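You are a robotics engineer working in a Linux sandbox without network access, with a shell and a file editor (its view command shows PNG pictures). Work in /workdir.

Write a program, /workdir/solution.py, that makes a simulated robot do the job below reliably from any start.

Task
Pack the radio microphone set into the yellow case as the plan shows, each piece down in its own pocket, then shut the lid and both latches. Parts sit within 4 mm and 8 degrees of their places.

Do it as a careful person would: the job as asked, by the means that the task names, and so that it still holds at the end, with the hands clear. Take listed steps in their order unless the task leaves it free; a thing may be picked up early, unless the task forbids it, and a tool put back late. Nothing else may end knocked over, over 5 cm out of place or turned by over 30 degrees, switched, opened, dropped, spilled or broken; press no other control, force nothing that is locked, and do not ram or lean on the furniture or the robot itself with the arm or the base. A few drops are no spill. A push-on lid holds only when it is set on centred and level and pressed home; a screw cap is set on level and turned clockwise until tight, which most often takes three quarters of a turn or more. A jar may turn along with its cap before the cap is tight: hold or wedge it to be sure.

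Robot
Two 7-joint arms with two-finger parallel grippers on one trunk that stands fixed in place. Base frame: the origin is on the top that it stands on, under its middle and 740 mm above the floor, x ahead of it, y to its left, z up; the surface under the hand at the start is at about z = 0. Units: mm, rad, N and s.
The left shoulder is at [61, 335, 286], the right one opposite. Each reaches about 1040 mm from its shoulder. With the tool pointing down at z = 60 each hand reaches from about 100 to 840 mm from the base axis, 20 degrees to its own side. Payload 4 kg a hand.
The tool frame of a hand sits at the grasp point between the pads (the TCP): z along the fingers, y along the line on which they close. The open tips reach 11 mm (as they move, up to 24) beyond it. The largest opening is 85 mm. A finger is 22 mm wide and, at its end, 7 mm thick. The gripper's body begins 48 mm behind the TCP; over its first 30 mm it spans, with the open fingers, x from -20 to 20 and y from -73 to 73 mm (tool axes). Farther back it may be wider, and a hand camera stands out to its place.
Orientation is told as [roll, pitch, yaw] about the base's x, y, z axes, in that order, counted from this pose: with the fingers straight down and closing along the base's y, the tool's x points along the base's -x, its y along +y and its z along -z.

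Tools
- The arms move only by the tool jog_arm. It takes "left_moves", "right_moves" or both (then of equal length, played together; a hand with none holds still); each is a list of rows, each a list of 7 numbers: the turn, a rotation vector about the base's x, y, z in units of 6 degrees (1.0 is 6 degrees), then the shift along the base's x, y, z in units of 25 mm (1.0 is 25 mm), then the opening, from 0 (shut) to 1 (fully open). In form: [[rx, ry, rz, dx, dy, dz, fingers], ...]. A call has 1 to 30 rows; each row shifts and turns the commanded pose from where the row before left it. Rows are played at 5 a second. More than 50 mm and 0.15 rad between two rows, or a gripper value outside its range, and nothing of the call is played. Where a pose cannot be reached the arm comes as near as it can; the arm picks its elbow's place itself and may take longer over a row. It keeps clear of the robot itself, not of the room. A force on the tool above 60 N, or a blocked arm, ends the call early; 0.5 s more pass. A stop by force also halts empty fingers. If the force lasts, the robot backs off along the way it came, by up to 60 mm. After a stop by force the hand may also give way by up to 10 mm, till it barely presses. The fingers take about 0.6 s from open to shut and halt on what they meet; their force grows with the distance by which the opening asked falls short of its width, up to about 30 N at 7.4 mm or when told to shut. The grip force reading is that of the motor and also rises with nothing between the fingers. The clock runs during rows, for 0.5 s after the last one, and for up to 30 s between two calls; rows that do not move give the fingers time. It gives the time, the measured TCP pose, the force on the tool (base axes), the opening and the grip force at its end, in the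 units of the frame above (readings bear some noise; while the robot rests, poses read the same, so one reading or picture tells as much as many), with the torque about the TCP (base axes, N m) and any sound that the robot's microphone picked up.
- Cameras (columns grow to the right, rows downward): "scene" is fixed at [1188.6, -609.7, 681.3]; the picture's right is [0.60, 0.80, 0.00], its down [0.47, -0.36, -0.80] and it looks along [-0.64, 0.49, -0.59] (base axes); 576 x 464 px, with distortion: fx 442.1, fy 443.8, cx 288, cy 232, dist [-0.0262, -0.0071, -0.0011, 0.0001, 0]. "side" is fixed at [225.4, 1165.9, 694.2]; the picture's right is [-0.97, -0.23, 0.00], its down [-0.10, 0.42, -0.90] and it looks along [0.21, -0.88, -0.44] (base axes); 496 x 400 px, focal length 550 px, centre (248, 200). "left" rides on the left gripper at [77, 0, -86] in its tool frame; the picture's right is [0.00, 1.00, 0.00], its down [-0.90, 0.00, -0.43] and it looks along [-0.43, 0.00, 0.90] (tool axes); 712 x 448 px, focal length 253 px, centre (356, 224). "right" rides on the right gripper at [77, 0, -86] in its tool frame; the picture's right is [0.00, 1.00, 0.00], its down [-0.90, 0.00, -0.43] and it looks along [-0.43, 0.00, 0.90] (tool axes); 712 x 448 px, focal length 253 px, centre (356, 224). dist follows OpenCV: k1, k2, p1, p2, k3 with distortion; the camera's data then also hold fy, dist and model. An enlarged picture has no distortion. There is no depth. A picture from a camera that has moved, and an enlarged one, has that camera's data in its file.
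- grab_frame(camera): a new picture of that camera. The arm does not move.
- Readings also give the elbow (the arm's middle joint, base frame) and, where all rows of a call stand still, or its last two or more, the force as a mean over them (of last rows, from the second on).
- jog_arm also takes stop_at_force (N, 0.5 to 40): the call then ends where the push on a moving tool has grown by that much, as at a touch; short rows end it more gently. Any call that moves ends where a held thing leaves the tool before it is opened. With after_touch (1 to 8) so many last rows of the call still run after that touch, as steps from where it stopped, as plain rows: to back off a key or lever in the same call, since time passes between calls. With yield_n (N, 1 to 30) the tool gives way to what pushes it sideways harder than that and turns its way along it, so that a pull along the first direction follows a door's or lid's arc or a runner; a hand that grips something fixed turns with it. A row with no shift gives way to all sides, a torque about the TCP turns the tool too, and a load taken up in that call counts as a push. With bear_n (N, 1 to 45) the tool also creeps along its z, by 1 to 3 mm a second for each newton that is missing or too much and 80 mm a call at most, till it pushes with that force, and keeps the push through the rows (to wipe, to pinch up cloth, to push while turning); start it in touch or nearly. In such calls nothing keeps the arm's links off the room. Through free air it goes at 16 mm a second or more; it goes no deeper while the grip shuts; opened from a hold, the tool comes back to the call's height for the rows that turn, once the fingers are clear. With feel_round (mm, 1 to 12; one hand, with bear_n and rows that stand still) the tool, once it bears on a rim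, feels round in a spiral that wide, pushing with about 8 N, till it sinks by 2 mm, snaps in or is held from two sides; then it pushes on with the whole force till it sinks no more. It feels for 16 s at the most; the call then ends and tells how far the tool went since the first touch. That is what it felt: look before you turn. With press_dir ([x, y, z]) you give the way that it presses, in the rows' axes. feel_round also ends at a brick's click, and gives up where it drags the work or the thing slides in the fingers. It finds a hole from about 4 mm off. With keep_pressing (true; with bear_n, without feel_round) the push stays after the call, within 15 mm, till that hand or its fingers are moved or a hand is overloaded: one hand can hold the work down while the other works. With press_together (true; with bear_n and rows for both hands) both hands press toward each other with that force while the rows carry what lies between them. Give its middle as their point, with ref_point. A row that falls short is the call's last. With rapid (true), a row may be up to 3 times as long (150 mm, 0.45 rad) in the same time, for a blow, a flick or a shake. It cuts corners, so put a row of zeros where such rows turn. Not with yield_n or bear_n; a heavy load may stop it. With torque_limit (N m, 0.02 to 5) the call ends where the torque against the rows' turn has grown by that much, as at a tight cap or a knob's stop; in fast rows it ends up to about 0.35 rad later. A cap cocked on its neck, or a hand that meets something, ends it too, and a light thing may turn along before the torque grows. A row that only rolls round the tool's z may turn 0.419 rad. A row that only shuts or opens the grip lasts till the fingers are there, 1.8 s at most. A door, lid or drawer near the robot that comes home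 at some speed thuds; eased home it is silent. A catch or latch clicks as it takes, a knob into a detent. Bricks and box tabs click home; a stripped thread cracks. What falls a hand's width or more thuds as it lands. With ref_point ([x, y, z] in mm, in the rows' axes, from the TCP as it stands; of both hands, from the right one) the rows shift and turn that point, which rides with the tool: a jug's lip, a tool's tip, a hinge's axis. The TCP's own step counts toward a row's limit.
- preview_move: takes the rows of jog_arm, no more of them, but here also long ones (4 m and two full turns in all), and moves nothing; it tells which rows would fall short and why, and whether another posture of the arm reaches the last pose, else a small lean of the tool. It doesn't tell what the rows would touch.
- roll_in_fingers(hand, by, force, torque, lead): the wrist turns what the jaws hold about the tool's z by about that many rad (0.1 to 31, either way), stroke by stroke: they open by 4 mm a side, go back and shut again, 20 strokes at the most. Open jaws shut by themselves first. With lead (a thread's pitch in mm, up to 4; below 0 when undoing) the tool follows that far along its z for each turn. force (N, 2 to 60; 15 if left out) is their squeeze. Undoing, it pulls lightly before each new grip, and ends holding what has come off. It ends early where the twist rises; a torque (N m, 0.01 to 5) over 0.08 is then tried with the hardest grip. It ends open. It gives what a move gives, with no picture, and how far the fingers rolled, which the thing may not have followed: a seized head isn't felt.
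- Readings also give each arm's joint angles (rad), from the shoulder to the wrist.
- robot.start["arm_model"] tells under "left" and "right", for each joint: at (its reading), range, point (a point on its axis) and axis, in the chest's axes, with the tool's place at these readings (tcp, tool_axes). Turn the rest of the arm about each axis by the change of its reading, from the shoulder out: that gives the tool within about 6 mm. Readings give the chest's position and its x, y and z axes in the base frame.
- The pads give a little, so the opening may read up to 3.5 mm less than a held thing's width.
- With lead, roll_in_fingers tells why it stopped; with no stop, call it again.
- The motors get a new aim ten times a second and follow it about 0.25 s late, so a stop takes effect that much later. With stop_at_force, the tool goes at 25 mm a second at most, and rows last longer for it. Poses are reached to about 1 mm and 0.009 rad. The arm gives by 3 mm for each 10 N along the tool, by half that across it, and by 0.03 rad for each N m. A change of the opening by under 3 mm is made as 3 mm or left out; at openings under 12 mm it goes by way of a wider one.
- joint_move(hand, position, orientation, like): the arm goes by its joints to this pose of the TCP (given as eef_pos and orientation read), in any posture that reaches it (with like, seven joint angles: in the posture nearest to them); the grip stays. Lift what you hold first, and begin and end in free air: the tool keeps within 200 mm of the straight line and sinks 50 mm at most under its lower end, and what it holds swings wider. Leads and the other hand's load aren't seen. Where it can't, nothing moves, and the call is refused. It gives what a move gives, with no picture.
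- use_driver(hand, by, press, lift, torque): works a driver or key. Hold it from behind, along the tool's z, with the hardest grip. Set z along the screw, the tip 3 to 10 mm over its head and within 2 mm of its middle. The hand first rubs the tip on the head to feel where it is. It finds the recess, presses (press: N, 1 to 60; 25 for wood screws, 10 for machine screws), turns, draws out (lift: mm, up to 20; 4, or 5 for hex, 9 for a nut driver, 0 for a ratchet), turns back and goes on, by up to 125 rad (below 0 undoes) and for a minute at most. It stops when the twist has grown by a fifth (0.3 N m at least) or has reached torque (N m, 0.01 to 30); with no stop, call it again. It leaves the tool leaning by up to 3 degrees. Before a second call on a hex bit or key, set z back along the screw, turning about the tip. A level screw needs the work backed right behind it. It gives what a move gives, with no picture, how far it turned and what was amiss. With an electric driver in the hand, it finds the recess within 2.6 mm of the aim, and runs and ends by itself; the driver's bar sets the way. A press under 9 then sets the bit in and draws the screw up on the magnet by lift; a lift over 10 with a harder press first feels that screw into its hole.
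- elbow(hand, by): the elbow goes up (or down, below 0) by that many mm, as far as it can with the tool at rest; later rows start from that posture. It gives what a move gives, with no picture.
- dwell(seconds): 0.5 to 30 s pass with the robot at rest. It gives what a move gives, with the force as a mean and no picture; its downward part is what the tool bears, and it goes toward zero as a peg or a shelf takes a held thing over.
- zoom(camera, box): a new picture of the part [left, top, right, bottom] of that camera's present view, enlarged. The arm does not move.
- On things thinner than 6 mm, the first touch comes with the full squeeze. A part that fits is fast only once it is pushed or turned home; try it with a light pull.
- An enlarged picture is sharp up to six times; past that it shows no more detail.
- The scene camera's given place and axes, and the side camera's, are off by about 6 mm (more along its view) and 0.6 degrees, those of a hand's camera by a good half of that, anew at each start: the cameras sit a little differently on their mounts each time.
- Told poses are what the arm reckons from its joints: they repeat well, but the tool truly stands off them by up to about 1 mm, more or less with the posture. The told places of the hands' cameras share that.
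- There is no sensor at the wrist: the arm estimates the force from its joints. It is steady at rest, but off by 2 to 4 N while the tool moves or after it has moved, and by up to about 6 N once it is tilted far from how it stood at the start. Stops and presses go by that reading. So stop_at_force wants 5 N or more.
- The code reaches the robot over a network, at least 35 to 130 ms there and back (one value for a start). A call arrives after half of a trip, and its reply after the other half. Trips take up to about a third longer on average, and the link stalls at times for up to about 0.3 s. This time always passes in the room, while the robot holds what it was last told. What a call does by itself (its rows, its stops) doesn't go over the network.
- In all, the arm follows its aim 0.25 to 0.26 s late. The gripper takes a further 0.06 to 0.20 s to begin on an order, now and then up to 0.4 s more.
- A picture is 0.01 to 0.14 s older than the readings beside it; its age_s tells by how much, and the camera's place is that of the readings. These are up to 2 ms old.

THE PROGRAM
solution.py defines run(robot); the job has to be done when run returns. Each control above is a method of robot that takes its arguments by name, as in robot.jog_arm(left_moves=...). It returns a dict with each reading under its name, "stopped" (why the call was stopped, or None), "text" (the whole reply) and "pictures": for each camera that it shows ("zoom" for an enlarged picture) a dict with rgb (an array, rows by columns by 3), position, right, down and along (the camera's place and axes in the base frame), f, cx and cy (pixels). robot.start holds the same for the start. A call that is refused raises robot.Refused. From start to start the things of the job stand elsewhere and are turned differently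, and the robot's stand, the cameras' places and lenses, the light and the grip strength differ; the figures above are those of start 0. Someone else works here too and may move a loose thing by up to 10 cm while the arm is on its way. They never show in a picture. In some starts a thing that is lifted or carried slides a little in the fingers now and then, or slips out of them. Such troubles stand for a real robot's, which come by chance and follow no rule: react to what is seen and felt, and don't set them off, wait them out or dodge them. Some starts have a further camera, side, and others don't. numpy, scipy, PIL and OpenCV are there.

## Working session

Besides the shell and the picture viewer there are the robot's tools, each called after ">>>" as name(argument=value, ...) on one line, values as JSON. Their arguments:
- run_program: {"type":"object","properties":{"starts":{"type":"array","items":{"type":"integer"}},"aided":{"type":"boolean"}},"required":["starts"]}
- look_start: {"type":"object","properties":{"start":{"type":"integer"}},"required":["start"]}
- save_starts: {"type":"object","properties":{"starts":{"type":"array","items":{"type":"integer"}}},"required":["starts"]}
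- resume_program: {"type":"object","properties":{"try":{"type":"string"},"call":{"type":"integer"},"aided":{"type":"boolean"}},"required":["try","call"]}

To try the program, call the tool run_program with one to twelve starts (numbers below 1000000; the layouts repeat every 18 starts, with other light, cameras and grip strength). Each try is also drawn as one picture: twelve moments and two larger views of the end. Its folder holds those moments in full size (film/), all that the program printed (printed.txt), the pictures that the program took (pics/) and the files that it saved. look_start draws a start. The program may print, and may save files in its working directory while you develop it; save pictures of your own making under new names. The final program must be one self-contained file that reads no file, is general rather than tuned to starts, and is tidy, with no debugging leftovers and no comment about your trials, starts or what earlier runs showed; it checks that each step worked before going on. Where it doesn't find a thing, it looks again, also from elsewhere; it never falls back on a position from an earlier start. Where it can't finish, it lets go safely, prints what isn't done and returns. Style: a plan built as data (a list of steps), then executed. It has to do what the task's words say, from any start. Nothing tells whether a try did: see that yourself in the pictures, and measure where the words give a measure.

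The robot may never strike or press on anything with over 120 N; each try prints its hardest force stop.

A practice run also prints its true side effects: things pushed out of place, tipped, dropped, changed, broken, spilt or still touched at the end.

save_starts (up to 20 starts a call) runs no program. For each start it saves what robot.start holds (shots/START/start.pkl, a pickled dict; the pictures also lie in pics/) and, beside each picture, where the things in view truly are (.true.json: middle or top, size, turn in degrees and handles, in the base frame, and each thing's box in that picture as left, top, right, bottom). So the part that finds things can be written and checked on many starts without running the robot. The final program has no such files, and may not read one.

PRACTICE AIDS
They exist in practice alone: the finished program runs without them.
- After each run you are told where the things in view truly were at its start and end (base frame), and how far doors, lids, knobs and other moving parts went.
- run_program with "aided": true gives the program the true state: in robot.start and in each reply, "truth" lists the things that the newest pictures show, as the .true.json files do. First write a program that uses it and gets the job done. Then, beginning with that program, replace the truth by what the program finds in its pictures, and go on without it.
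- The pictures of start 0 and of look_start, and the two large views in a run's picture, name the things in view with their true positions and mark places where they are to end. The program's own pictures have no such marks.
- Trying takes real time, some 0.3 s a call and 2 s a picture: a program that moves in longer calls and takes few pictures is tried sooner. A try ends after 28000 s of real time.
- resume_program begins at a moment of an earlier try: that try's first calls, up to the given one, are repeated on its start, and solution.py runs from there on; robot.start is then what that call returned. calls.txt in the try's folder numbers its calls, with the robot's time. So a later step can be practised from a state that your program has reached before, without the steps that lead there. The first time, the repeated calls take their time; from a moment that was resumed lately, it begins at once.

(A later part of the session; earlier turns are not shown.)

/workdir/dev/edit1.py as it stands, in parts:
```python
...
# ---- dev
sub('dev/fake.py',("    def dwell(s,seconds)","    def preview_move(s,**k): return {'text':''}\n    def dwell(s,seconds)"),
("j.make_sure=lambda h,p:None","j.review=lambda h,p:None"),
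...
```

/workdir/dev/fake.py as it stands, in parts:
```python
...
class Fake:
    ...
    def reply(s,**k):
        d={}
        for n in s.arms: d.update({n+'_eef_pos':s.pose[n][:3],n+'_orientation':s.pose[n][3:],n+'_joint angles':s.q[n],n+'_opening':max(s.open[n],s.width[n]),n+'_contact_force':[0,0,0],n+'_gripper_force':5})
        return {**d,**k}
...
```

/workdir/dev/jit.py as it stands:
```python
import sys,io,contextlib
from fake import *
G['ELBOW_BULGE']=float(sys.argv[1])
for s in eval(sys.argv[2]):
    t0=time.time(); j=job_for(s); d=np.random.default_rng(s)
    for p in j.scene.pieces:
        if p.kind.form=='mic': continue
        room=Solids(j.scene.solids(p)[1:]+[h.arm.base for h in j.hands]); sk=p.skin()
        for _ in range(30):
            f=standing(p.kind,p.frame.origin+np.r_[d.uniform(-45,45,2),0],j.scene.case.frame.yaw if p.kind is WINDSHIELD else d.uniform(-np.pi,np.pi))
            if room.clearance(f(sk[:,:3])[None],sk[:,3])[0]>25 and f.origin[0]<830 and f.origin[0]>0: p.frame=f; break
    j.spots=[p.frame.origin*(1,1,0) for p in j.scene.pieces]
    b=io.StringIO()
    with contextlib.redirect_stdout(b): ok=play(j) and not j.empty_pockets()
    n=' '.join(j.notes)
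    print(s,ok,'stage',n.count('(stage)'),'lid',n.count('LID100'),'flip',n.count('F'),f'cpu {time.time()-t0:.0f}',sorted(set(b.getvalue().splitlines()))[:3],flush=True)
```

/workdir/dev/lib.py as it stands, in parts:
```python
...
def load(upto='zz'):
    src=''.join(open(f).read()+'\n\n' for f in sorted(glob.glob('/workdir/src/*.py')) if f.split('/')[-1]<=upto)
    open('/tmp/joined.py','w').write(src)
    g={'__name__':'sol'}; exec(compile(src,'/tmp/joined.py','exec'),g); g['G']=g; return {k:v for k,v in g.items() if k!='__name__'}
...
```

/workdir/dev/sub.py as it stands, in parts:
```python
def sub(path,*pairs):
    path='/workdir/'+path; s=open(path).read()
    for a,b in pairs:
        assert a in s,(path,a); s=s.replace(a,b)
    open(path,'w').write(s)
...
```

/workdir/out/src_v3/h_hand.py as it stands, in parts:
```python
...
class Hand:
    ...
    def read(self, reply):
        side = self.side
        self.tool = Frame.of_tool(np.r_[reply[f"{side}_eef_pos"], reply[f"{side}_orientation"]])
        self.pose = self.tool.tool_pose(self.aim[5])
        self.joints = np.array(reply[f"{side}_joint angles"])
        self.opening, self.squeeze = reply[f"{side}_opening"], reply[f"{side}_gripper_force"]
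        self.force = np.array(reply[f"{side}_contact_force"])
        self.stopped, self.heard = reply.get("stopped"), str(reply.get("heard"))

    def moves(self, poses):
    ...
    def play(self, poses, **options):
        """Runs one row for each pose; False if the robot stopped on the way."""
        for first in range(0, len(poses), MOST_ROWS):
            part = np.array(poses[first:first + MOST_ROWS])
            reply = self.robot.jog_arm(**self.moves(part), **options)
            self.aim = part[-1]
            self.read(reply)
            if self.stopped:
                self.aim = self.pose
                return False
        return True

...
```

```bash
cd /workdir; cmp solution.py out/solution_v3.py && echo "solution.py = v3"; pgrep -af jit.py; paste -d'|' <(cut -c1-75 out/j0.txt) <(cut -c1-170 out/j36.txt)
```

```text
solution.py = v3
18 True stage 1 lid 1 flip 0 cpu 112 []|18 True stage 1 lid 1 flip 0 cpu 80 []
19 True stage 0 lid 0 flip 0 cpu 13 []|19 True stage 0 lid 0 flip 0 cpu 13 []
20 True stage 0 lid 0 flip 0 cpu 14 []|20 True stage 0 lid 0 flip 0 cpu 14 []
21 True stage 1 lid 1 flip 0 cpu 62 []|21 True stage 1 lid 1 flip 0 cpu 31 []
22 True stage 0 lid 0 flip 0 cpu 14 []|22 True stage 0 lid 0 flip 0 cpu 14 []
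23 True stage 0 lid 0 flip 0 cpu 17 []|23 True stage 0 lid 0 flip 0 cpu 16 []
24 True stage 1 lid 1 flip 0 cpu 59 ['park a hand: the left hand has no cle|24 True stage 1 lid 1 flip 0 cpu 19 ['park a hand: the left hand has no clear way']
25 True stage 3 lid 1 flip 0 cpu 88 []|25 True stage 3 lid 1 flip 0 cpu 88 []
26 True stage 1 lid 1 flip 0 cpu 37 []|26 True stage 1 lid 1 flip 0 cpu 39 []
27 True stage 0 lid 0 flip 0 cpu 15 []|27 True stage 0 lid 0 flip 0 cpu 15 []
28 True stage 1 lid 1 flip 0 cpu 108 []|28 True stage 1 lid 1 flip 0 cpu 110 []
29 True stage 1 lid 0 flip 0 cpu 14 []|29 True stage 1 lid 0 flip 0 cpu 14 []
30 True stage 0 lid 0 flip 0 cpu 17 []|30 True stage 0 lid 0 flip 0 cpu 16 []
31 True stage 0 lid 0 flip 0 cpu 18 []|31 True stage 0 lid 0 flip 0 cpu 17 []
32 True stage 1 lid 1 flip 0 cpu 19 []|32 True stage 1 lid 1 flip 0 cpu 19 []
33 True stage 0 lid 0 flip 0 cpu 16 []|33 True stage 0 lid 0 flip 0 cpu 15 []
34 True stage 0 lid 0 flip 0 cpu 15 []|34 True stage 0 lid 0 flip 0 cpu 15 []
35 True stage 0 lid 0 flip 0 cpu 14 []|35 True stage 0 lid 0 flip 0 cpu 14 []
36 True stage 1 lid 1 flip 0 cpu 129 []|36 True stage 1 lid 1 flip 0 cpu 133 []
37 True stage 0 lid 0 flip 0 cpu 13 []|37 True stage 0 lid 0 flip 0 cpu 14 []
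38 True stage 0 lid 0 flip 0 cpu 14 []|38 True stage 0 lid 0 flip 0 cpu 15 []
39 True stage 1 lid 1 flip 0 cpu 71 []|39 True stage 1 lid 1 flip 0 cpu 71 []
40 True stage 0 lid 0 flip 0 cpu 15 []|40 True stage 0 lid 0 flip 0 cpu 14 []
41 True stage 0 lid 0 flip 0 cpu 16 []|41 True stage 0 lid 0 flip 0 cpu 15 []
42 True stage 1 lid 1 flip 0 cpu 77 ['park a hand: the left hand has no cle|42 True stage 1 lid 1 flip 0 cpu 80 ['park a hand: the left hand has no clear way']
43 True stage 1 lid 1 flip 0 cpu 68 []|43 True stage 1 lid 1 flip 0 cpu 68 []
44 True stage 2 lid 2 flip 0 cpu 44 []|44 True stage 2 lid 2 flip 0 cpu 45 []
45 True stage 0 lid 0 flip 0 cpu 16 []|45 True stage 0 lid 0 flip 0 cpu 15 []
46 True stage 1 lid 1 flip 0 cpu 112 []|46 True stage 1 lid 1 flip 0 cpu 117 []
47 True stage 1 lid 0 flip 0 cpu 16 []|47 True stage 1 lid 0 flip 0 cpu 14 ['park a hand: the right hand has no clear way']
48 True stage 0 lid 0 flip 0 cpu 15 []|48 True stage 0 lid 0 flip 0 cpu 16 []
49 True stage 0 lid 0 flip 0 cpu 16 []|49 True stage 0 lid 0 flip 0 cpu 16 []
50 True stage 1 lid 1 flip 0 cpu 18 []|50 True stage 1 lid 1 flip 0 cpu 17 []
51 True stage 0 lid 0 flip 0 cpu 15 []|51 True stage 0 lid 0 flip 0 cpu 14 []
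52 True stage 0 lid 0 flip 0 cpu 15 []|52 True stage 0 lid 0 flip 0 cpu 15 []
53 True stage 0 lid 0 flip 0 cpu 14 []|53 True stage 0 lid 0 flip 0 cpu 15 []
54 True stage 1 lid 1 flip 0 cpu 89 []|54 True stage 1 lid 1 flip 0 cpu 89 []
55 True stage 0 lid 0 flip 0 cpu 12 []|55 True stage 0 lid 0 flip 0 cpu 12 []
56 True stage 0 lid 0 flip 0 cpu 15 []|56 True stage 0 lid 0 flip 0 cpu 14 []
57 True stage 1 lid 1 flip 0 cpu 64 []|57 True stage 1 lid 1 flip 0 cpu 48 []
58 True stage 0 lid 0 flip 0 cpu 16 []|58 True stage 0 lid 0 flip 0 cpu 14 []
59 True stage 0 lid 0 flip 0 cpu 17 []|59 True stage 0 lid 0 flip 0 cpu 15 []
60 True stage 1 lid 1 flip 0 cpu 87 []|60 True stage 1 lid 1 flip 0 cpu 24 []
61 True stage 1 lid 1 flip 0 cpu 22 []|61 True stage 1 lid 1 flip 0 cpu 21 []
62 True stage 1 lid 1 flip 0 cpu 18 []|62 True stage 1 lid 1 flip 0 cpu 20 []
63 True stage 0 lid 0 flip 0 cpu 18 []|63 True stage 0 lid 0 flip 0 cpu 18 []
64 True stage 1 lid 0 flip 0 cpu 23 []|64 True stage 1 lid 0 flip 0 cpu 25 []
65 True stage 1 lid 0 flip 0 cpu 15 []|65 True stage 1 lid 0 flip 0 cpu 18 []
66 True stage 0 lid 0 flip 0 cpu 14 []|66 True stage 0 lid 0 flip 0 cpu 17 []
67 True stage 1 lid 1 flip 0 cpu 25 []|67 True stage 1 lid 1 flip 0 cpu 25 []
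68 True stage 1 lid 0 flip 0 cpu 18 []|68 True stage 1 lid 0 flip 0 cpu 17 []
69 True stage 0 lid 0 flip 0 cpu 19 []|69 True stage 0 lid 0 flip 0 cpu 16 []
70 True stage 0 lid 0 flip 0 cpu 16 []|70 True stage 0 lid 0 flip 0 cpu 20 ['park a hand: the right hand has no clear way']
71 True stage 0 lid 0 flip 0 cpu 16 []|71 True stage 0 lid 0 flip 0 cpu 14 []
```

```bash
cd /workdir/dev; python - <<'E'
from sub import *
sub('src/h_hand.py',('''        self.stopped, self.heard = reply.get("stopped"), str(reply.get("heard"))
''','''        leant = next((line for line in reply["text"].splitlines() if side in line and "leant on" in line), None)
        self.stopped, self.heard = reply.get("stopped") or leant, str(reply.get("heard"))
'''),('''"""Runs one row for each pose; False if the robot stopped on the way."""''','''"""Runs one row for each pose; False if the robot stopped on the way, or the arm leant on something."""'''))
sub('dev/fake.py',("        d={}\n","        d={'text':''}\n"))
E
python fake.py "[5]"; cd ..; python dev/build.py debug; diff -r src out/src_v3; python - <<'E'
import pickle
print('text' in pickle.load(open('/workdir/shots/3/start.pkl','rb')))
E
```

```text
5 True hone:r-14 hone:l-2 ield:l0 ield:l24 pter:l0  tin:l0 iver:r0 cell:r0 cell:r0 pack:r0 pack:r12 LID0 hold r[-70.  40.] hold r[70. 40.] 591s cpu 15
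2572 lines
diff -r src/c_arm.py out/src_v3/c_arm.py
6c6
< LINK_RADIUS, ELBOW_BULGE = 47.0, 36.0
---
> LINK_RADIUS = 47.0
129d128
<         """The links' clearance; toward the elbow each of them curves out to its own side of the hinge."""
132,134c131,132
<         fore = elbows[:, None] + share * (wrists - elbows)[:, None]
<         aside = ELBOW_BULGE * unit(np.cross(elbows - self.arm.shoulder, wrists - elbows))[:, None]
<         return self.for_links.clearance(np.concatenate([upper, fore, upper[:, -5:] - aside, fore[:, :4] + aside], axis=1), LINK_RADIUS)
---
>         fore = elbows[:, None] + share[1:] * (wrists - elbows)[:, None]
>         return self.for_links.clearance(np.concatenate([upper, fore], axis=1), LINK_RADIUS)
diff -r src/h_hand.py out/src_v3/h_hand.py
58,59c58
<         leant = next((line for line in reply["text"].splitlines() if side in line and "leant on" in line), None)
<         self.stopped, self.heard = reply.get("stopped") or leant, str(reply.get("heard"))
---
>         self.stopped, self.heard = reply.get("stopped"), str(reply.get("heard"))
77c76
<         """Runs one row for each pose; False if the robot stopped on the way, or the arm leant on something."""
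---
>         """Runs one row for each pose; False if the robot stopped on the way."""
True
```

>>> run_program(starts=[158,144,146,147,148,149,150,151,152,154,157,159], aided=false)

```text
start 158: the program ran to its end; ended at 2090 s after 1105 calls; force stops 0; side effects: none; picture: runs/036_start158/film.png
truly, at the start (base frame, mm): yellow case middle [444.0, -124.0, 31.0], turned 139.0 degrees; radio receiver middle [830.0, -438.0, 32.0], turned 60.0 degrees; mains adapter middle [221.0, 27.0, 28.0], turned 20.0 degrees; lapel tin middle [113.0, 93.0, 26.0], turned 152.0 degrees; red belt pack middle [319.0, 94.0, 33.0], turned -100.0 degrees; blue belt pack middle [613.0, -306.0, 33.0], turned 37.0 degrees; spare cell middle [555.0, -453.0, 29.0], turned 74.0 degrees; windshield middle [785.0, -367.0, 30.0], turned 106.0 degrees; windshield middle [211.0, 133.0, 30.0], turned 179.0 degrees; red vocal microphone middle [785.0, -241.0, 19.0], turned -46.0 degrees; blue vocal microphone middle [340.0, 225.0, 19.0], turned 132.0 degrees; yellow case lid middle [326.0, -263.0, 183.0], turned to 100.0 degrees (shut 0.0, open 100.0); yellow case right latch middle [478.0, 70.0, 23.0], turned to 70.0 degrees (shut 0.0, open 70.0); packing plan middle [458.0, -648.0, 133.0], turned 134.0 degrees; yellow case left latch middle [630.0, -60.0, 23.0], turned to 70.0 degrees (shut 0.0, open 70.0)
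truly, at the end (base frame, mm): yellow case middle [445.0, -124.0, 31.0], turned 140.0 degrees; radio receiver middle [452.0, -230.0, 58.0], turned 139.0 degrees; mains adapter middle [360.0, -151.0, 54.0], turned 139.0 degrees; lapel tin middle [304.0, -105.0, 52.0], turned 140.0 degrees; red belt pack middle [515.0, -214.0, 59.0], turned 140.0 degrees; blue belt pack middle [456.0, -163.0, 59.0], turned 140.0 degrees; spare cell middle [349.0, -71.0, 55.0], turned 139.0 degrees; spare cell middle [398.0, -115.0, 55.0], turned 139.0 degrees; windshield middle [587.0, -137.0, 56.0], turned 171.0 degrees; windshield middle [373.0, -25.0, 56.0], turned 35.0 degrees; red vocal microphone middle [495.0, -127.0, 54.0], turned -41.0 degrees; blue vocal microphone middle [468.0, -34.0, 54.0], turned 140.0 degrees; packing plan middle [458.0, -648.0, 133.0], turned 134.0 degrees
truly, parts that move: yellow case lid turns from 0 (shut) to 100 (open) degrees: 100 at the start, -0 to 100 on the way, -0 at the end; yellow case right latch turns from 0 (shut) to 70 (open) degrees: 70 at the start, 0 to 70 on the way, 0 at the end; yellow case left latch turns from 0 (shut) to 70 (open) degrees: 70 at the start, 0 to 70 on the way, 0 at the end
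fill the inner cell pocket: the left hand was stopped (stopped in row 5 (left hand): the held thing left the tool; the commanded pose is now the measured one)
free the left hand: the spare cell has slipped out of the fingers
fill the inner cell pocket: not found: spare cell
fill the inner cell pocket: the left hand was stopped (stopped in row 6 (left hand): the held thing left the tool; the commanded pose is now the measured one)
free the left hand: the spare cell has slipped out of the fingers
The set is packed, and the lid and both latches are shut.

start 144: the program ran to its end; ended at 1447 s after 815 calls; force stops 0; side effects: none; picture: runs/036_start144/film.png
truly, at the start (base frame, mm): yellow case middle [400.0, -103.0, 31.0], turned 127.0 degrees; radio receiver middle [580.0, -452.0, 32.0], turned 132.0 degrees; mains adapter middle [127.0, 70.0, 28.0], turned 66.0 degrees; lapel tin middle [161.0, -148.0, 26.0], turned 93.0 degrees; red belt pack middle [420.0, 153.0, 33.0], turned 131.0 degrees; blue belt pack middle [654.0, -235.0, 33.0], turned 28.0 degrees; spare cell middle [858.0, -301.0, 29.0], turned 42.0 degrees; spare cell middle [286.0, 151.0, 29.0], turned 6.0 degrees; windshield middle [531.0, -335.0, 30.0], turned -28.0 degrees; windshield middle [234.0, 108.0, 30.0], turned 117.0 degrees; red vocal microphone middle [748.0, -190.0, 19.0], turned -42.0 degrees; blue vocal microphone middle [309.0, 256.0, 19.0], turned 135.0 degrees; packing plan middle [452.0, -555.0, 133.0], turned 135.0 degrees; yellow case lid middle [254.0, -213.0, 183.0], turned to 100.0 degrees (shut 0.0, open 100.0); yellow case right latch middle [476.0, 78.0, 23.0], turned to 70.0 degrees (shut 0.0, open 70.0); yellow case left latch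 middle [595.0, -82.0, 23.0], turned to 70.0 degrees (shut 0.0, open 70.0)
truly, at the end (base frame, mm): yellow case middle [400.0, -103.0, 31.0], turned 127.0 degrees; radio receiver middle [385.0, -208.0, 58.0], turned 127.0 degrees; mains adapter middle [311.0, -112.0, 54.0], turned 128.0 degrees; lapel tin middle [266.0, -53.0, 52.0], turned 129.0 degrees; red belt pack middle [449.0, -207.0, 59.0], turned 127.0 degrees; blue belt pack middle [402.0, -143.0, 59.0], turned 126.0 degrees; spare cell middle [358.0, -83.0, 55.0], turned 127.0 degrees; spare cell middle [317.0, -29.0, 55.0], turned 127.0 degrees; windshield middle [537.0, -148.0, 56.0], turned 96.0 degrees; windshield middle [353.0, 10.0, 56.0], turned -120.0 degrees; red vocal microphone middle [448.0, -117.0, 54.0], turned -54.0 degrees; blue vocal microphone middle [443.0, -22.0, 54.0], turned 126.0 degrees; packing plan middle [452.0, -555.0, 133.0], turned 135.0 degrees
truly, parts that move: yellow case lid turns from 0 (shut) to 100 (open) degrees: 100 at the start, -0 to 100 on the way, -0 at the end; yellow case right latch turns from 0 (shut) to 70 (open) degrees: 70 at the start, -0 to 70 on the way, 0 at the end; yellow case left latch turns from 0 (shut) to 70 (open) degrees: 70 at the start, 0 to 70 on the way, 0 at the end
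fill the receiver pocket if that is easy: the fingers touched something at the receiver
fill the outer cell pocket if that is easy: the right hand was stopped (stopped in row 9 (right hand): the held thing left the tool; the commanded pose is now the measured one)
free the right hand: the spare cell has slipped out of the fingers
The set is packed, and the lid and both latches are shut.

start 146: the program ran to its end; ended at 1031 s after 663 calls; force stops 0; side effects: none; picture: runs/036_start146/film.png
truly, at the start (base frame, mm): yellow case middle [426.0, -107.0, 31.0], turned 134.0 degrees; radio receiver middle [579.0, -425.0, 32.0], turned 70.0 degrees; mains adapter middle [246.0, 64.0, 28.0], turned -48.0 degrees; lapel tin middle [-3.0, 176.0, 26.0], turned 136.0 degrees; red belt pack middle [93.0, 108.0, 33.0], turned 156.0 degrees; blue belt pack middle [643.0, -301.0, 33.0], turned 134.0 degrees; spare cell middle [515.0, -378.0, 29.0], turned 59.0 degrees; spare cell middle [316.0, 128.0, 29.0], turned -124.0 degrees; windshield middle [656.0, -221.0, 30.0], turned 107.0 degrees; windshield middle [150.0, 212.0, 30.0], turned 81.0 degrees; red vocal microphone middle [742.0, -204.0, 19.0], turned -47.0 degrees; blue vocal microphone middle [314.0, 251.0, 19.0], turned 132.0 degrees; yellow case lid middle [295.0, -235.0, 183.0], turned to 100.0 degrees (shut 0.0, open 100.0); yellow case right latch middle [477.0, 82.0, 23.0], turned to 70.0 degrees (shut 0.0, open 70.0); yellow case left latch middle [617.0, -61.0, 23.0], turned to 70.0 degrees (shut 0.0, open 70.0); packing plan middle [423.0, -542.0, 133.0], turned 135.0 degrees
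truly, at the end (base frame, mm): yellow case middle [426.0, -108.0, 31.0], turned 134.0 degrees; radio receiver middle [424.0, -215.0, 58.0], turned 134.0 degrees; mains adapter middle [339.0, -127.0, 54.0], turned 134.0 degrees; lapel tin middle [287.0, -74.0, 52.0], turned 134.0 degrees; red belt pack middle [488.0, -202.0, 59.0], turned 134.0 degrees; blue belt pack middle [434.0, -146.0, 59.0], turned 134.0 degrees; spare cell middle [381.0, -93.0, 55.0], turned 134.0 degrees; spare cell middle [334.0, -46.0, 55.0], turned 134.0 degrees; windshield middle [569.0, -133.0, 56.0], turned -124.0 degrees; windshield middle [365.0, -2.0, 56.0], turned 118.0 degrees; red vocal microphone middle [476.0, -116.0, 54.0], turned -46.0 degrees; blue vocal microphone middle [458.0, -20.0, 54.0], turned 134.0 degrees; packing plan middle [423.0, -542.0, 133.0], turned 135.0 degrees
truly, parts that move: yellow case lid turns from 0 (shut) to 100 (open) degrees: 100 at the start, -0 to 100 on the way, -0 at the end; yellow case right latch turns from 0 (shut) to 70 (open) degrees: 70 at the start, -0 to 70 on the way, 0 at the end; yellow case left latch turns from 0 (shut) to 70 (open) degrees: 70 at the start, 0 to 70 on the way, 0 at the end
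fill the receiver pocket if that is easy: the right hand was stopped (stopped in row 6 (right hand): the held thing left the tool; the commanded pose is now the measured one)
free the right hand: the receiver has slipped out of the fingers
The set is packed, and the lid and both latches are shut.

start 147: the program ran to its end; ended at 1035 s after 679 calls; force stops 0; side effects: none; picture: runs/036_start147/film.png
truly, at the start (base frame, mm): yellow case middle [396.0, -99.0, 31.0], turned 135.0 degrees; radio receiver middle [759.0, -381.0, 32.0], turned -180.0 degrees; mains adapter middle [136.0, -113.0, 28.0], turned 99.0 degrees; lapel tin middle [249.0, 125.0, 26.0], turned 95.0 degrees; red belt pack middle [187.0, 76.0, 33.0], turned -73.0 degrees; blue belt pack middle [585.0, -221.0, 33.0], turned 81.0 degrees; spare cell middle [525.0, -293.0, 29.0], turned 94.0 degrees; spare cell middle [152.0, 263.0, 29.0], turned -71.0 degrees; windshield middle [686.0, -263.0, 30.0], turned 28.0 degrees; windshield middle [127.0, 127.0, 30.0], turned 5.0 degrees; red vocal microphone middle [760.0, -207.0, 19.0], turned -44.0 degrees; blue vocal microphone middle [318.0, 241.0, 19.0], turned 129.0 degrees; yellow case lid middle [267.0, -228.0, 183.0], turned to 100.0 degrees (shut 0.0, open 100.0); yellow case right latch middle [445.0, 91.0, 23.0], turned to 70.0 degrees (shut 0.0, open 70.0); packing plan middle [442.0, -516.0, 133.0], turned 134.0 degrees; yellow case left latch middle [586.0, -50.0, 23.0], turned to 70.0 degrees (shut 0.0, open 70.0)
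truly, at the end (base frame, mm): yellow case middle [396.0, -99.0, 31.0], turned 135.0 degrees; radio receiver middle [395.0, -206.0, 58.0], turned 135.0 degrees; mains adapter middle [310.0, -120.0, 54.0], turned 135.0 degrees; lapel tin middle [258.0, -68.0, 52.0], turned 135.0 degrees; red belt pack middle [459.0, -193.0, 59.0], turned 135.0 degrees; blue belt pack middle [404.0, -138.0, 59.0], turned 135.0 degrees; spare cell middle [303.0, -38.0, 55.0], turned 135.0 degrees; spare cell middle [351.0, -85.0, 55.0], turned 135.0 degrees; windshield middle [539.0, -123.0, 56.0], turned -116.0 degrees; windshield middle [334.0, 7.0, 56.0], turned 138.0 degrees; red vocal microphone middle [447.0, -106.0, 54.0], turned -45.0 degrees; blue vocal microphone middle [427.0, -11.0, 54.0], turned 135.0 degrees; packing plan middle [442.0, -516.0, 133.0], turned 134.0 degrees
truly, parts that move: yellow case lid turns from 0 (shut) to 100 (open) degrees: 100 at the start, -0 to 100 on the way, -0 at the end; yellow case right latch turns from 0 (shut) to 70 (open) degrees: 70 at the start, -0 to 70 on the way, 0 at the end; yellow case left latch turns from 0 (shut) to 70 (open) degrees: 70 at the start, -0 to 70 on the way, 0 at the end
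The set is packed, and the lid and both latches are shut.

start 148: the program ran to its end; ended at 1083 s after 688 calls; force stops 0; side effects: none; picture: runs/036_start148/film.png
truly, at the start (base frame, mm): yellow case middle [391.0, -94.0, 31.0], turned 134.0 degrees; radio receiver middle [643.0, -338.0, 32.0], turned 126.0 degrees; mains adapter middle [-40.0, 157.0, 28.0], turned -146.0 degrees; lapel tin middle [146.0, -9.0, 26.0], turned 7.0 degrees; red belt pack middle [234.0, 83.0, 33.0], turned 49.0 degrees; blue belt pack middle [736.0, -270.0, 33.0], turned 108.0 degrees; spare cell middle [636.0, -83.0, 29.0], turned -63.0 degrees; spare cell middle [100.0, 135.0, 29.0], turned 142.0 degrees; windshield middle [503.0, -358.0, 30.0], turned 1.0 degrees; windshield middle [176.0, 164.0, 30.0], turned -52.0 degrees; red vocal microphone middle [761.0, -183.0, 19.0], turned -45.0 degrees; blue vocal microphone middle [323.0, 233.0, 19.0], turned 132.0 degrees; yellow case right latch middle [442.0, 96.0, 23.0], turned to 70.0 degrees (shut 0.0, open 70.0); yellow case lid middle [260.0, -221.0, 183.0], turned to 100.0 degrees (shut 0.0, open 100.0); yellow case left latch middle [582.0, -47.0, 23.0], turned to 70.0 degrees (shut 0.0, open 70.0); packing plan middle [442.0, -584.0, 133.0], turned 137.0 degrees
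truly, at the end (base frame, mm): yellow case middle [391.0, -93.0, 31.0], turned 134.0 degrees; radio receiver middle [388.0, -200.0, 58.0], turned 135.0 degrees; mains adapter middle [304.0, -114.0, 54.0], turned 134.0 degrees; lapel tin middle [253.0, -60.0, 52.0], turned 133.0 degrees; red belt pack middle [452.0, -189.0, 59.0], turned 134.0 degrees; blue belt pack middle [399.0, -133.0, 59.0], turned 134.0 degrees; spare cell middle [346.0, -79.0, 55.0], turned 134.0 degrees; spare cell middle [299.0, -32.0, 55.0], turned 135.0 degrees; windshield middle [533.0, -119.0, 56.0], turned -35.0 degrees; windshield middle [331.0, 12.0, 56.0], turned 168.0 degrees; red vocal microphone middle [441.0, -102.0, 54.0], turned -46.0 degrees; blue vocal microphone middle [423.0, -7.0, 54.0], turned 134.0 degrees; packing plan middle [442.0, -584.0, 133.0], turned 137.0 degrees
truly, parts that move: yellow case right latch turns from 0 (shut) to 70 (open) degrees: 70 at the start, -0 to 70 on the way, 0 at the end; yellow case lid turns from 0 (shut) to 100 (open) degrees: 100 at the start, -0 to 100 on the way, -0 at the end; yellow case left latch turns from 0 (shut) to 70 (open) degrees: 70 at the start, 0 to 70 on the way, 0 at the end
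fill the left windshield pocket if that is easy: not where it was: windshield
The set is packed, and the lid and both latches are shut.

start 149: the program ran to its end; ended at 1048 s after 678 calls; force stops 0; side effects: none; picture: runs/036_start149/film.png
truly, at the start (base frame, mm): yellow case middle [431.0, -134.0, 31.0], turned 135.0 degrees; radio receiver middle [582.0, -405.0, 32.0], turned 77.0 degrees; mains adapter middle [186.0, -42.0, 28.0], turned -126.0 degrees; lapel tin middle [108.0, 47.0, 26.0], turned 3.0 degrees; red belt pack middle [229.0, 24.0, 33.0], turned 126.0 degrees; blue belt pack middle [800.0, -347.0, 33.0], turned 26.0 degrees; spare cell middle [645.0, -246.0, 29.0], turned 64.0 degrees; spare cell middle [438.0, 117.0, 29.0], turned -118.0 degrees; windshield middle [564.0, -28.0, 30.0], turned 125.0 degrees; windshield middle [231.0, 205.0, 30.0], turned -134.0 degrees; red vocal microphone middle [793.0, -235.0, 19.0], turned -47.0 degrees; blue vocal microphone middle [330.0, 211.0, 19.0], turned 137.0 degrees; yellow case lid middle [302.0, -263.0, 183.0], turned to 100.0 degrees (shut 0.0, open 100.0); yellow case right latch middle [480.0, 56.0, 23.0], turned to 70.0 degrees (shut 0.0, open 70.0); yellow case left latch middle [622.0, -85.0, 23.0], turned to 70.0 degrees (shut 0.0, open 70.0)
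truly, at the end (base frame, mm): yellow case middle [431.0, -134.0, 31.0], turned 135.0 degrees; radio receiver middle [430.0, -241.0, 58.0], turned 135.0 degrees; mains adapter middle [344.0, -155.0, 54.0], turned 135.0 degrees; lapel tin middle [293.0, -103.0, 52.0], turned 134.0 degrees; red belt pack middle [494.0, -228.0, 59.0], turned 135.0 degrees; blue belt pack middle [438.0, -174.0, 59.0], turned 135.0 degrees; spare cell middle [385.0, -120.0, 55.0], turned 135.0 degrees; spare cell middle [340.0, -74.0, 55.0], turned 135.0 degrees; windshield middle [370.0, -31.0, 56.0], turned -101.0 degrees; windshield middle [575.0, -159.0, 56.0], turned 93.0 degrees; red vocal microphone middle [481.0, -142.0, 54.0], turned -45.0 degrees; blue vocal microphone middle [462.0, -47.0, 54.0], turned 135.0 degrees; packing plan middle [460.0, -635.0, 133.0], turned 138.0 degrees
truly, parts that move: yellow case lid turns from 0 (shut) to 100 (open) degrees: 100 at the start, -0 to 100 on the way, -0 at the end; yellow case right latch turns from 0 (shut) to 70 (open) degrees: 70 at the start, 0 to 70 on the way, 0 at the end; yellow case left latch turns from 0 (shut) to 70 (open) degrees: 70 at the start, 0 to 70 on the way, 0 at the end
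fill the tin pocket if that is easy: the left hand was stopped (stopped in row 6 (left hand): the held thing left the tool; the commanded pose is now the measured one)
free the left hand: the lapel tin has slipped out of the fingers
shut the lid: the case does not look shut
check the right latch: the case does not look shut
The set is packed, and the lid and both latches are shut.

start 150: the program ran to its end; ended at 1524 s after 976 calls; force stops 0; side effects: none; picture: runs/036_start150/film.png
truly, at the start (base frame, mm): yellow case middle [403.0, -83.0, 31.0], turned 134.0 degrees; radio receiver middle [543.0, -378.0, 32.0], turned -63.0 degrees; mains adapter middle [161.0, 3.0, 28.0], turned 37.0 degrees; lapel tin middle [169.0, 146.0, 26.0], turned -73.0 degrees; red belt pack middle [97.0, -38.0, 33.0], turned 120.0 degrees; blue belt pack middle [656.0, -349.0, 33.0], turned -147.0 degrees; spare cell middle [719.0, -383.0, 29.0], turned -169.0 degrees; spare cell middle [256.0, 186.0, 29.0], turned -60.0 degrees; windshield middle [679.0, -438.0, 30.0], turned -70.0 degrees; windshield middle [267.0, 84.0, 30.0], turned 32.0 degrees; red vocal microphone middle [713.0, -180.0, 19.0], turned -60.0 degrees; blue vocal microphone middle [291.0, 249.0, 19.0], turned 139.0 degrees; yellow case lid middle [271.0, -209.0, 183.0], turned to 100.0 degrees (shut 0.0, open 100.0); yellow case right latch middle [456.0, 107.0, 23.0], turned to 70.0 degrees (shut 0.0, open 70.0); yellow case left latch middle [594.0, -38.0, 23.0], turned to 70.0 degrees (shut 0.0, open 70.0); packing plan middle [492.0, -564.0, 133.0], turned 132.0 degrees
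truly, at the end (base frame, mm): yellow case middle [380.0, -107.0, 31.0], turned 140.0 degrees; radio receiver middle [390.0, -212.0, 58.0], turned 140.0 degrees; mains adapter middle [297.0, -135.0, 54.0], turned 140.0 degrees; lapel tin middle [240.0, -89.0, 52.0], turned 141.0 degrees; red belt pack middle [453.0, -195.0, 59.0], turned 140.0 degrees; blue belt pack middle [393.0, -145.0, 59.0], turned 140.0 degrees; spare cell middle [334.0, -97.0, 55.0], turned 140.0 degrees; spare cell middle [283.0, -54.0, 55.0], turned 140.0 degrees; windshield middle [525.0, -116.0, 56.0], turned 77.0 degrees; windshield middle [309.0, -8.0, 56.0], turned -103.0 degrees; red vocal microphone middle [431.0, -110.0, 54.0], turned -40.0 degrees; blue vocal microphone middle [403.0, -16.0, 54.0], turned 140.0 degrees; packing plan middle [492.0, -564.0, 133.0], turned 132.0 degrees
truly, parts that move: yellow case lid turns from 0 (shut) to 100 (open) degrees: 100 at the start, -0 to 100 on the way, -0 at the end; yellow case right latch turns from 0 (shut) to 70 (open) degrees: 70 at the start, 0 to 70 on the way, 0 at the end; yellow case left latch turns from 0 (shut) to 70 (open) degrees: 70 at the start, -0 to 70 on the way, 0 at the end
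check the right latch: the latch did not click
check the right latch: the latch did not click
check the right latch: the latch did not click
check the right latch: the latch did not click
check the right latch: the latch did not click
Not done: could not check the right latch; the right latch is not shut

start 151: the program ran to its end; ended at 1527 s after 924 calls; force stops 0; side effects: none; picture: runs/036_start151/film.png
truly, at the start (base frame, mm): yellow case middle [408.0, -121.0, 31.0], turned 131.0 degrees; radio receiver middle [801.0, -468.0, 32.0], turned 146.0 degrees; mains adapter middle [132.0, 10.0, 28.0], turned -120.0 degrees; lapel tin middle [250.0, 53.0, 26.0], turned -118.0 degrees; blue belt pack middle [542.0, -372.0, 33.0], turned -168.0 degrees; spare cell middle [598.0, -403.0, 29.0], turned -139.0 degrees; windshield middle [613.0, -292.0, 30.0], turned -114.0 degrees; windshield middle [177.0, 128.0, 30.0], turned -109.0 degrees; red vocal microphone middle [726.0, -231.0, 19.0], turned -42.0 degrees; blue vocal microphone middle [262.0, 175.0, 19.0], turned 136.0 degrees; yellow case lid middle [271.0, -241.0, 183.0], turned to 100.0 degrees (shut 0.0, open 100.0); packing plan middle [418.0, -570.0, 133.0], turned 132.0 degrees; yellow case right latch middle [470.0, 66.0, 23.0], turned to 70.0 degrees (shut 0.0, open 70.0); yellow case left latch middle [601.0, -85.0, 23.0], turned to 70.0 degrees (shut 0.0, open 70.0)
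truly, at the end (base frame, mm): yellow case middle [408.0, -121.0, 31.0], turned 131.0 degrees; radio receiver middle [401.0, -228.0, 58.0], turned 131.0 degrees; mains adapter middle [320.0, -136.0, 54.0], turned 131.0 degrees; lapel tin middle [272.0, -80.0, 52.0], turned 131.0 degrees; blue belt pack middle [413.0, -162.0, 59.0], turned 131.0 degrees; spare cell middle [321.0, -54.0, 55.0], turned 131.0 degrees; windshield middle [550.0, -154.0, 56.0], turned 10.0 degrees; windshield middle [354.0, -11.0, 56.0], turned 27.0 degrees; red vocal microphone middle [458.0, -132.0, 54.0], turned -49.0 degrees; blue vocal microphone middle [445.0, -35.0, 54.0], turned 131.0 degrees; packing plan middle [418.0, -570.0, 133.0], turned 132.0 degrees
truly, parts that move: yellow case lid turns from 0 (shut) to 100 (open) degrees: 100 at the start, -0 to 100 on the way, -0 at the end; yellow case right latch turns from 0 (shut) to 70 (open) degrees: 70 at the start, -0 to 70 on the way, 0 at the end; yellow case left latch turns from 0 (shut) to 70 (open) degrees: 70 at the start, 0 to 70 on the way, 0 at the end
fill the receiver pocket if that is easy: the receiver does not sit in the receiver pocket
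fill the inner cell pocket: the fingers touched something at the spare cell
park a hand: the right hand has no clear way
park a hand: the right hand has no clear way
The set is packed, and the lid and both latches are shut.

start 152: the program ran to its end; ended at 992 s after 597 calls; force stops 0; side effects: none; picture: runs/036_start152/film.png
truly, at the start (base frame, mm): yellow case middle [388.0, -81.0, 31.0], turned 140.0 degrees; radio receiver middle [543.0, -430.0, 32.0], turned -69.0 degrees; mains adapter middle [140.0, 116.0, 28.0], turned -152.0 degrees; lapel tin middle [300.0, 141.0, 26.0], turned 131.0 degrees; red belt pack middle [148.0, 239.0, 33.0], turned -149.0 degrees; blue belt pack middle [320.0, -365.0, 33.0], turned 60.0 degrees; spare cell middle [722.0, -265.0, 29.0], turned 35.0 degrees; spare cell middle [165.0, 9.0, 29.0], turned -114.0 degrees; windshield middle [636.0, -364.0, 30.0], turned -48.0 degrees; windshield middle [8.0, 192.0, 30.0], turned 158.0 degrees; red vocal microphone middle [748.0, -182.0, 19.0], turned -40.0 degrees; blue vocal microphone middle [279.0, 271.0, 19.0], turned 127.0 degrees; yellow case lid middle [271.0, -221.0, 183.0], turned to 100.0 degrees (shut 0.0, open 100.0); yellow case right latch middle [420.0, 113.0, 23.0], turned to 70.0 degrees (shut 0.0, open 70.0); yellow case left latch middle [574.0, -16.0, 23.0], turned to 70.0 degrees (shut 0.0, open 70.0); packing plan middle [449.0, -604.0, 133.0], turned 131.0 degrees
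truly, at the end (base frame, mm): yellow case middle [388.0, -81.0, 31.0], turned 140.0 degrees; radio receiver middle [397.0, -187.0, 58.0], turned 140.0 degrees; mains adapter middle [304.0, -110.0, 54.0], turned 140.0 degrees; lapel tin middle [248.0, -62.0, 52.0], turned 140.0 degrees; red belt pack middle [459.0, -169.0, 59.0], turned 140.0 degrees; blue belt pack middle [400.0, -120.0, 59.0], turned 140.0 degrees; spare cell middle [342.0, -71.0, 55.0], turned 140.0 degrees; spare cell middle [290.0, -28.0, 55.0], turned 140.0 degrees; windshield middle [532.0, -92.0, 56.0], turned -176.0 degrees; windshield middle [317.0, 18.0, 56.0], turned -154.0 degrees; red vocal microphone middle [440.0, -84.0, 54.0], turned -40.0 degrees; blue vocal microphone middle [411.0, 9.0, 54.0], turned 140.0 degrees; packing plan middle [449.0, -604.0, 133.0], turned 131.0 degrees
truly, parts that move: yellow case lid turns from 0 (shut) to 100 (open) degrees: 100 at the start, -0 to 100 on the way, -0 at the end; yellow case right latch turns from 0 (shut) to 70 (open) degrees: 70 at the start, 70 to 70 on the way, 70 at the end; yellow case left latch turns from 0 (shut) to 70 (open) degrees: 70 at the start, 70 to 70 on the way, 70 at the end
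shut the lid: the lid did not go all the way
shut the lid: the fingers missed the lid's tab
shut the lid: the fingers missed the lid's tab
shut the lid: the fingers missed the lid's tab
Not done: could not shut the lid; the lid is not shut; the left latch is not shut; the right latch is not shut

start 154: the program ran to its end; ended at 1074 s after 701 calls; force stops 0; side effects: none; picture: runs/036_start154/film.png
truly, at the start (base frame, mm): yellow case middle [396.0, -99.0, 31.0], turned 135.0 degrees; radio receiver middle [511.0, -391.0, 32.0], turned -48.0 degrees; mains adapter middle [180.0, 186.0, 28.0], turned -45.0 degrees; lapel tin middle [81.0, -73.0, 26.0], turned 100.0 degrees; red belt pack middle [130.0, 128.0, 33.0], turned 109.0 degrees; blue belt pack middle [570.0, -19.0, 33.0], turned 30.0 degrees; spare cell middle [600.0, -186.0, 29.0], turned 110.0 degrees; spare cell middle [402.0, 129.0, 29.0], turned 53.0 degrees; windshield middle [674.0, -284.0, 30.0], turned -21.0 degrees; windshield middle [194.0, 39.0, 30.0], turned -100.0 degrees; red vocal microphone middle [736.0, -189.0, 19.0], turned -35.0 degrees; blue vocal microphone middle [293.0, 218.0, 19.0], turned 141.0 degrees; yellow case lid middle [267.0, -228.0, 183.0], turned to 100.0 degrees (shut 0.0, open 100.0); yellow case right latch middle [445.0, 91.0, 23.0], turned to 70.0 degrees (shut 0.0, open 70.0); yellow case left latch middle [586.0, -50.0, 23.0], turned to 70.0 degrees (shut 0.0, open 70.0); packing plan middle [436.0, -549.0, 133.0], turned 133.0 degrees
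truly, at the end (base frame, mm): yellow case middle [392.0, -103.0, 31.0], turned 136.0 degrees; radio receiver middle [394.0, -209.0, 58.0], turned 136.0 degrees; mains adapter middle [306.0, -125.0, 54.0], turned 136.0 degrees; red belt pack middle [458.0, -196.0, 59.0], turned 136.0 degrees; blue belt pack middle [400.0, -141.0, 59.0], turned 136.0 degrees; spare cell middle [347.0, -88.0, 55.0], turned 135.0 degrees; spare cell middle [299.0, -43.0, 55.0], turned 136.0 degrees; windshield middle [536.0, -125.0, 56.0], turned -158.0 degrees; windshield middle [329.0, 1.0, 56.0], turned 127.0 degrees; red vocal microphone middle [442.0, -109.0, 54.0], turned -44.0 degrees; blue vocal microphone middle [422.0, -13.0, 54.0], turned 135.0 degrees; packing plan middle [436.0, -549.0, 133.0], turned 133.0 degrees
truly, parts that move: yellow case lid turns from 0 (shut) to 100 (open) degrees: 100 at the start, -0 to 100 on the way, -0 at the end; yellow case right latch turns from 0 (shut) to 70 (open) degrees: 70 at the start, -0 to 70 on the way, 0 at the end; yellow case left latch turns from 0 (shut) to 70 (open) degrees: 70 at the start, 0 to 70 on the way, 0 at the end
shut the right latch: the latch did not click
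The set is packed, and the lid and both latches are shut.

start 157: the program ran to its end; ended at 1452 s after 861 calls; force stops 0; side effects: none; picture: runs/036_start157/film.png
truly, at the start (base frame, mm): yellow case middle [415.0, -100.0, 31.0], turned 135.0 degrees; radio receiver middle [637.0, -330.0, 32.0], turned -131.0 degrees; mains adapter middle [143.0, 279.0, 28.0], turned -116.0 degrees; lapel tin middle [141.0, 48.0, 26.0], turned -72.0 degrees; red belt pack middle [233.0, 50.0, 33.0], turned -44.0 degrees; blue belt pack middle [753.0, -410.0, 33.0], turned -170.0 degrees; spare cell middle [496.0, -314.0, 29.0], turned 161.0 degrees; spare cell middle [189.0, -41.0, 29.0], turned -131.0 degrees; windshield middle [559.0, 3.0, 30.0], turned -12.0 degrees; windshield middle [82.0, 129.0, 30.0], turned -133.0 degrees; red vocal microphone middle [741.0, -209.0, 19.0], turned -61.0 degrees; blue vocal microphone middle [281.0, 182.0, 19.0], turned 124.0 degrees; yellow case lid middle [285.0, -228.0, 183.0], turned to 100.0 degrees (shut 0.0, open 100.0); packing plan middle [418.0, -498.0, 133.0], turned 127.0 degrees; yellow case right latch middle [465.0, 90.0, 23.0], turned to 70.0 degrees (shut 0.0, open 70.0); yellow case left latch middle [606.0, -52.0, 23.0], turned to 70.0 degrees (shut 0.0, open 70.0)
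truly, at the end (base frame, mm): yellow case middle [416.0, -99.0, 31.0], turned 135.0 degrees; radio receiver middle [415.0, -205.0, 58.0], turned 135.0 degrees; mains adapter middle [330.0, -120.0, 54.0], turned 135.0 degrees; lapel tin middle [278.0, -68.0, 52.0], turned 134.0 degrees; red belt pack middle [479.0, -192.0, 59.0], turned 135.0 degrees; blue belt pack middle [425.0, -139.0, 59.0], turned 135.0 degrees; spare cell middle [371.0, -85.0, 55.0], turned 135.0 degrees; spare cell middle [323.0, -38.0, 55.0], turned 135.0 degrees; windshield middle [352.0, 5.0, 56.0], turned -146.0 degrees; windshield middle [557.0, -123.0, 56.0], turned -6.0 degrees; red vocal microphone middle [466.0, -107.0, 54.0], turned -45.0 degrees; blue vocal microphone middle [446.0, -12.0, 54.0], turned 135.0 degrees; packing plan middle [418.0, -498.0, 133.0], turned 127.0 degrees
truly, parts that move: yellow case lid turns from 0 (shut) to 100 (open) degrees: 100 at the start, -0 to 100 on the way, -0 at the end; yellow case right latch turns from 0 (shut) to 70 (open) degrees: 70 at the start, 0 to 70 on the way, 0 at the end; yellow case left latch turns from 0 (shut) to 70 (open) degrees: 70 at the start, -0 to 70 on the way, 0 at the end
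fill the receiver pocket if that is easy: the right hand fell short
fill the inner belt pack pocket if that is easy: the right hand was stopped (stopped in row 4 (right hand): the held thing left the tool; the commanded pose is now the measured one)
free the right hand: the blue belt pack has slipped out of the fingers
The set is packed, and the lid and both latches are shut.

start 159: the program ran to its end; ended at 967 s after 625 calls; force stops 0; side effects: none; picture: runs/036_start159/film.png
truly, at the start (base frame, mm): yellow case middle [400.0, -98.0, 31.0], turned 135.0 degrees; radio receiver middle [506.0, -346.0, 32.0], turned -81.0 degrees; mains adapter middle [176.0, 40.0, 28.0], turned -4.0 degrees; lapel tin middle [41.0, 195.0, 26.0], turned -4.0 degrees; red belt pack middle [250.0, 80.0, 33.0], turned -177.0 degrees; blue belt pack middle [616.0, -468.0, 33.0], turned -61.0 degrees; spare cell middle [720.0, -172.0, 29.0], turned -130.0 degrees; spare cell middle [111.0, 89.0, 29.0], turned 3.0 degrees; windshield middle [632.0, -93.0, 30.0], turned 63.0 degrees; windshield middle [419.0, 145.0, 30.0], turned -55.0 degrees; red vocal microphone middle [669.0, -318.0, 19.0], turned -45.0 degrees; blue vocal microphone middle [248.0, 215.0, 19.0], turned 138.0 degrees; yellow case lid middle [271.0, -226.0, 183.0], turned to 100.0 degrees (shut 0.0, open 100.0); yellow case right latch middle [450.0, 92.0, 23.0], turned to 70.0 degrees (shut 0.0, open 70.0); yellow case left latch middle [591.0, -49.0, 23.0], turned to 70.0 degrees (shut 0.0, open 70.0)
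truly, at the end (base frame, mm): yellow case middle [400.0, -98.0, 31.0], turned 135.0 degrees; radio receiver middle [400.0, -204.0, 58.0], turned 135.0 degrees; mains adapter middle [315.0, -119.0, 54.0], turned 135.0 degrees; lapel tin middle [261.0, -66.0, 52.0], turned 134.0 degrees; red belt pack middle [464.0, -192.0, 59.0], turned 135.0 degrees; blue belt pack middle [409.0, -137.0, 59.0], turned 135.0 degrees; spare cell middle [355.0, -84.0, 55.0], turned 135.0 degrees; spare cell middle [309.0, -37.0, 55.0], turned 135.0 degrees; windshield middle [544.0, -122.0, 56.0], turned 112.0 degrees; windshield middle [339.0, 8.0, 56.0], turned 76.0 degrees; red vocal microphone middle [450.0, -106.0, 54.0], turned -45.0 degrees; blue vocal microphone middle [431.0, -9.0, 54.0], turned 135.0 degrees; packing plan middle [438.0, -599.0, 133.0], turned 138.0 degrees
truly, parts that move: yellow case lid turns from 0 (shut) to 100 (open) degrees: 100 at the start, -0 to 100 on the way, -0 at the end; yellow case right latch turns from 0 (shut) to 70 (open) degrees: 70 at the start, 0 to 70 on the way, 0 at the end; yellow case left latch turns from 0 (shut) to 70 (open) degrees: 70 at the start, -0 to 70 on the way, 0 at the end
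The set is packed, and the lid and both latches are shut.
```

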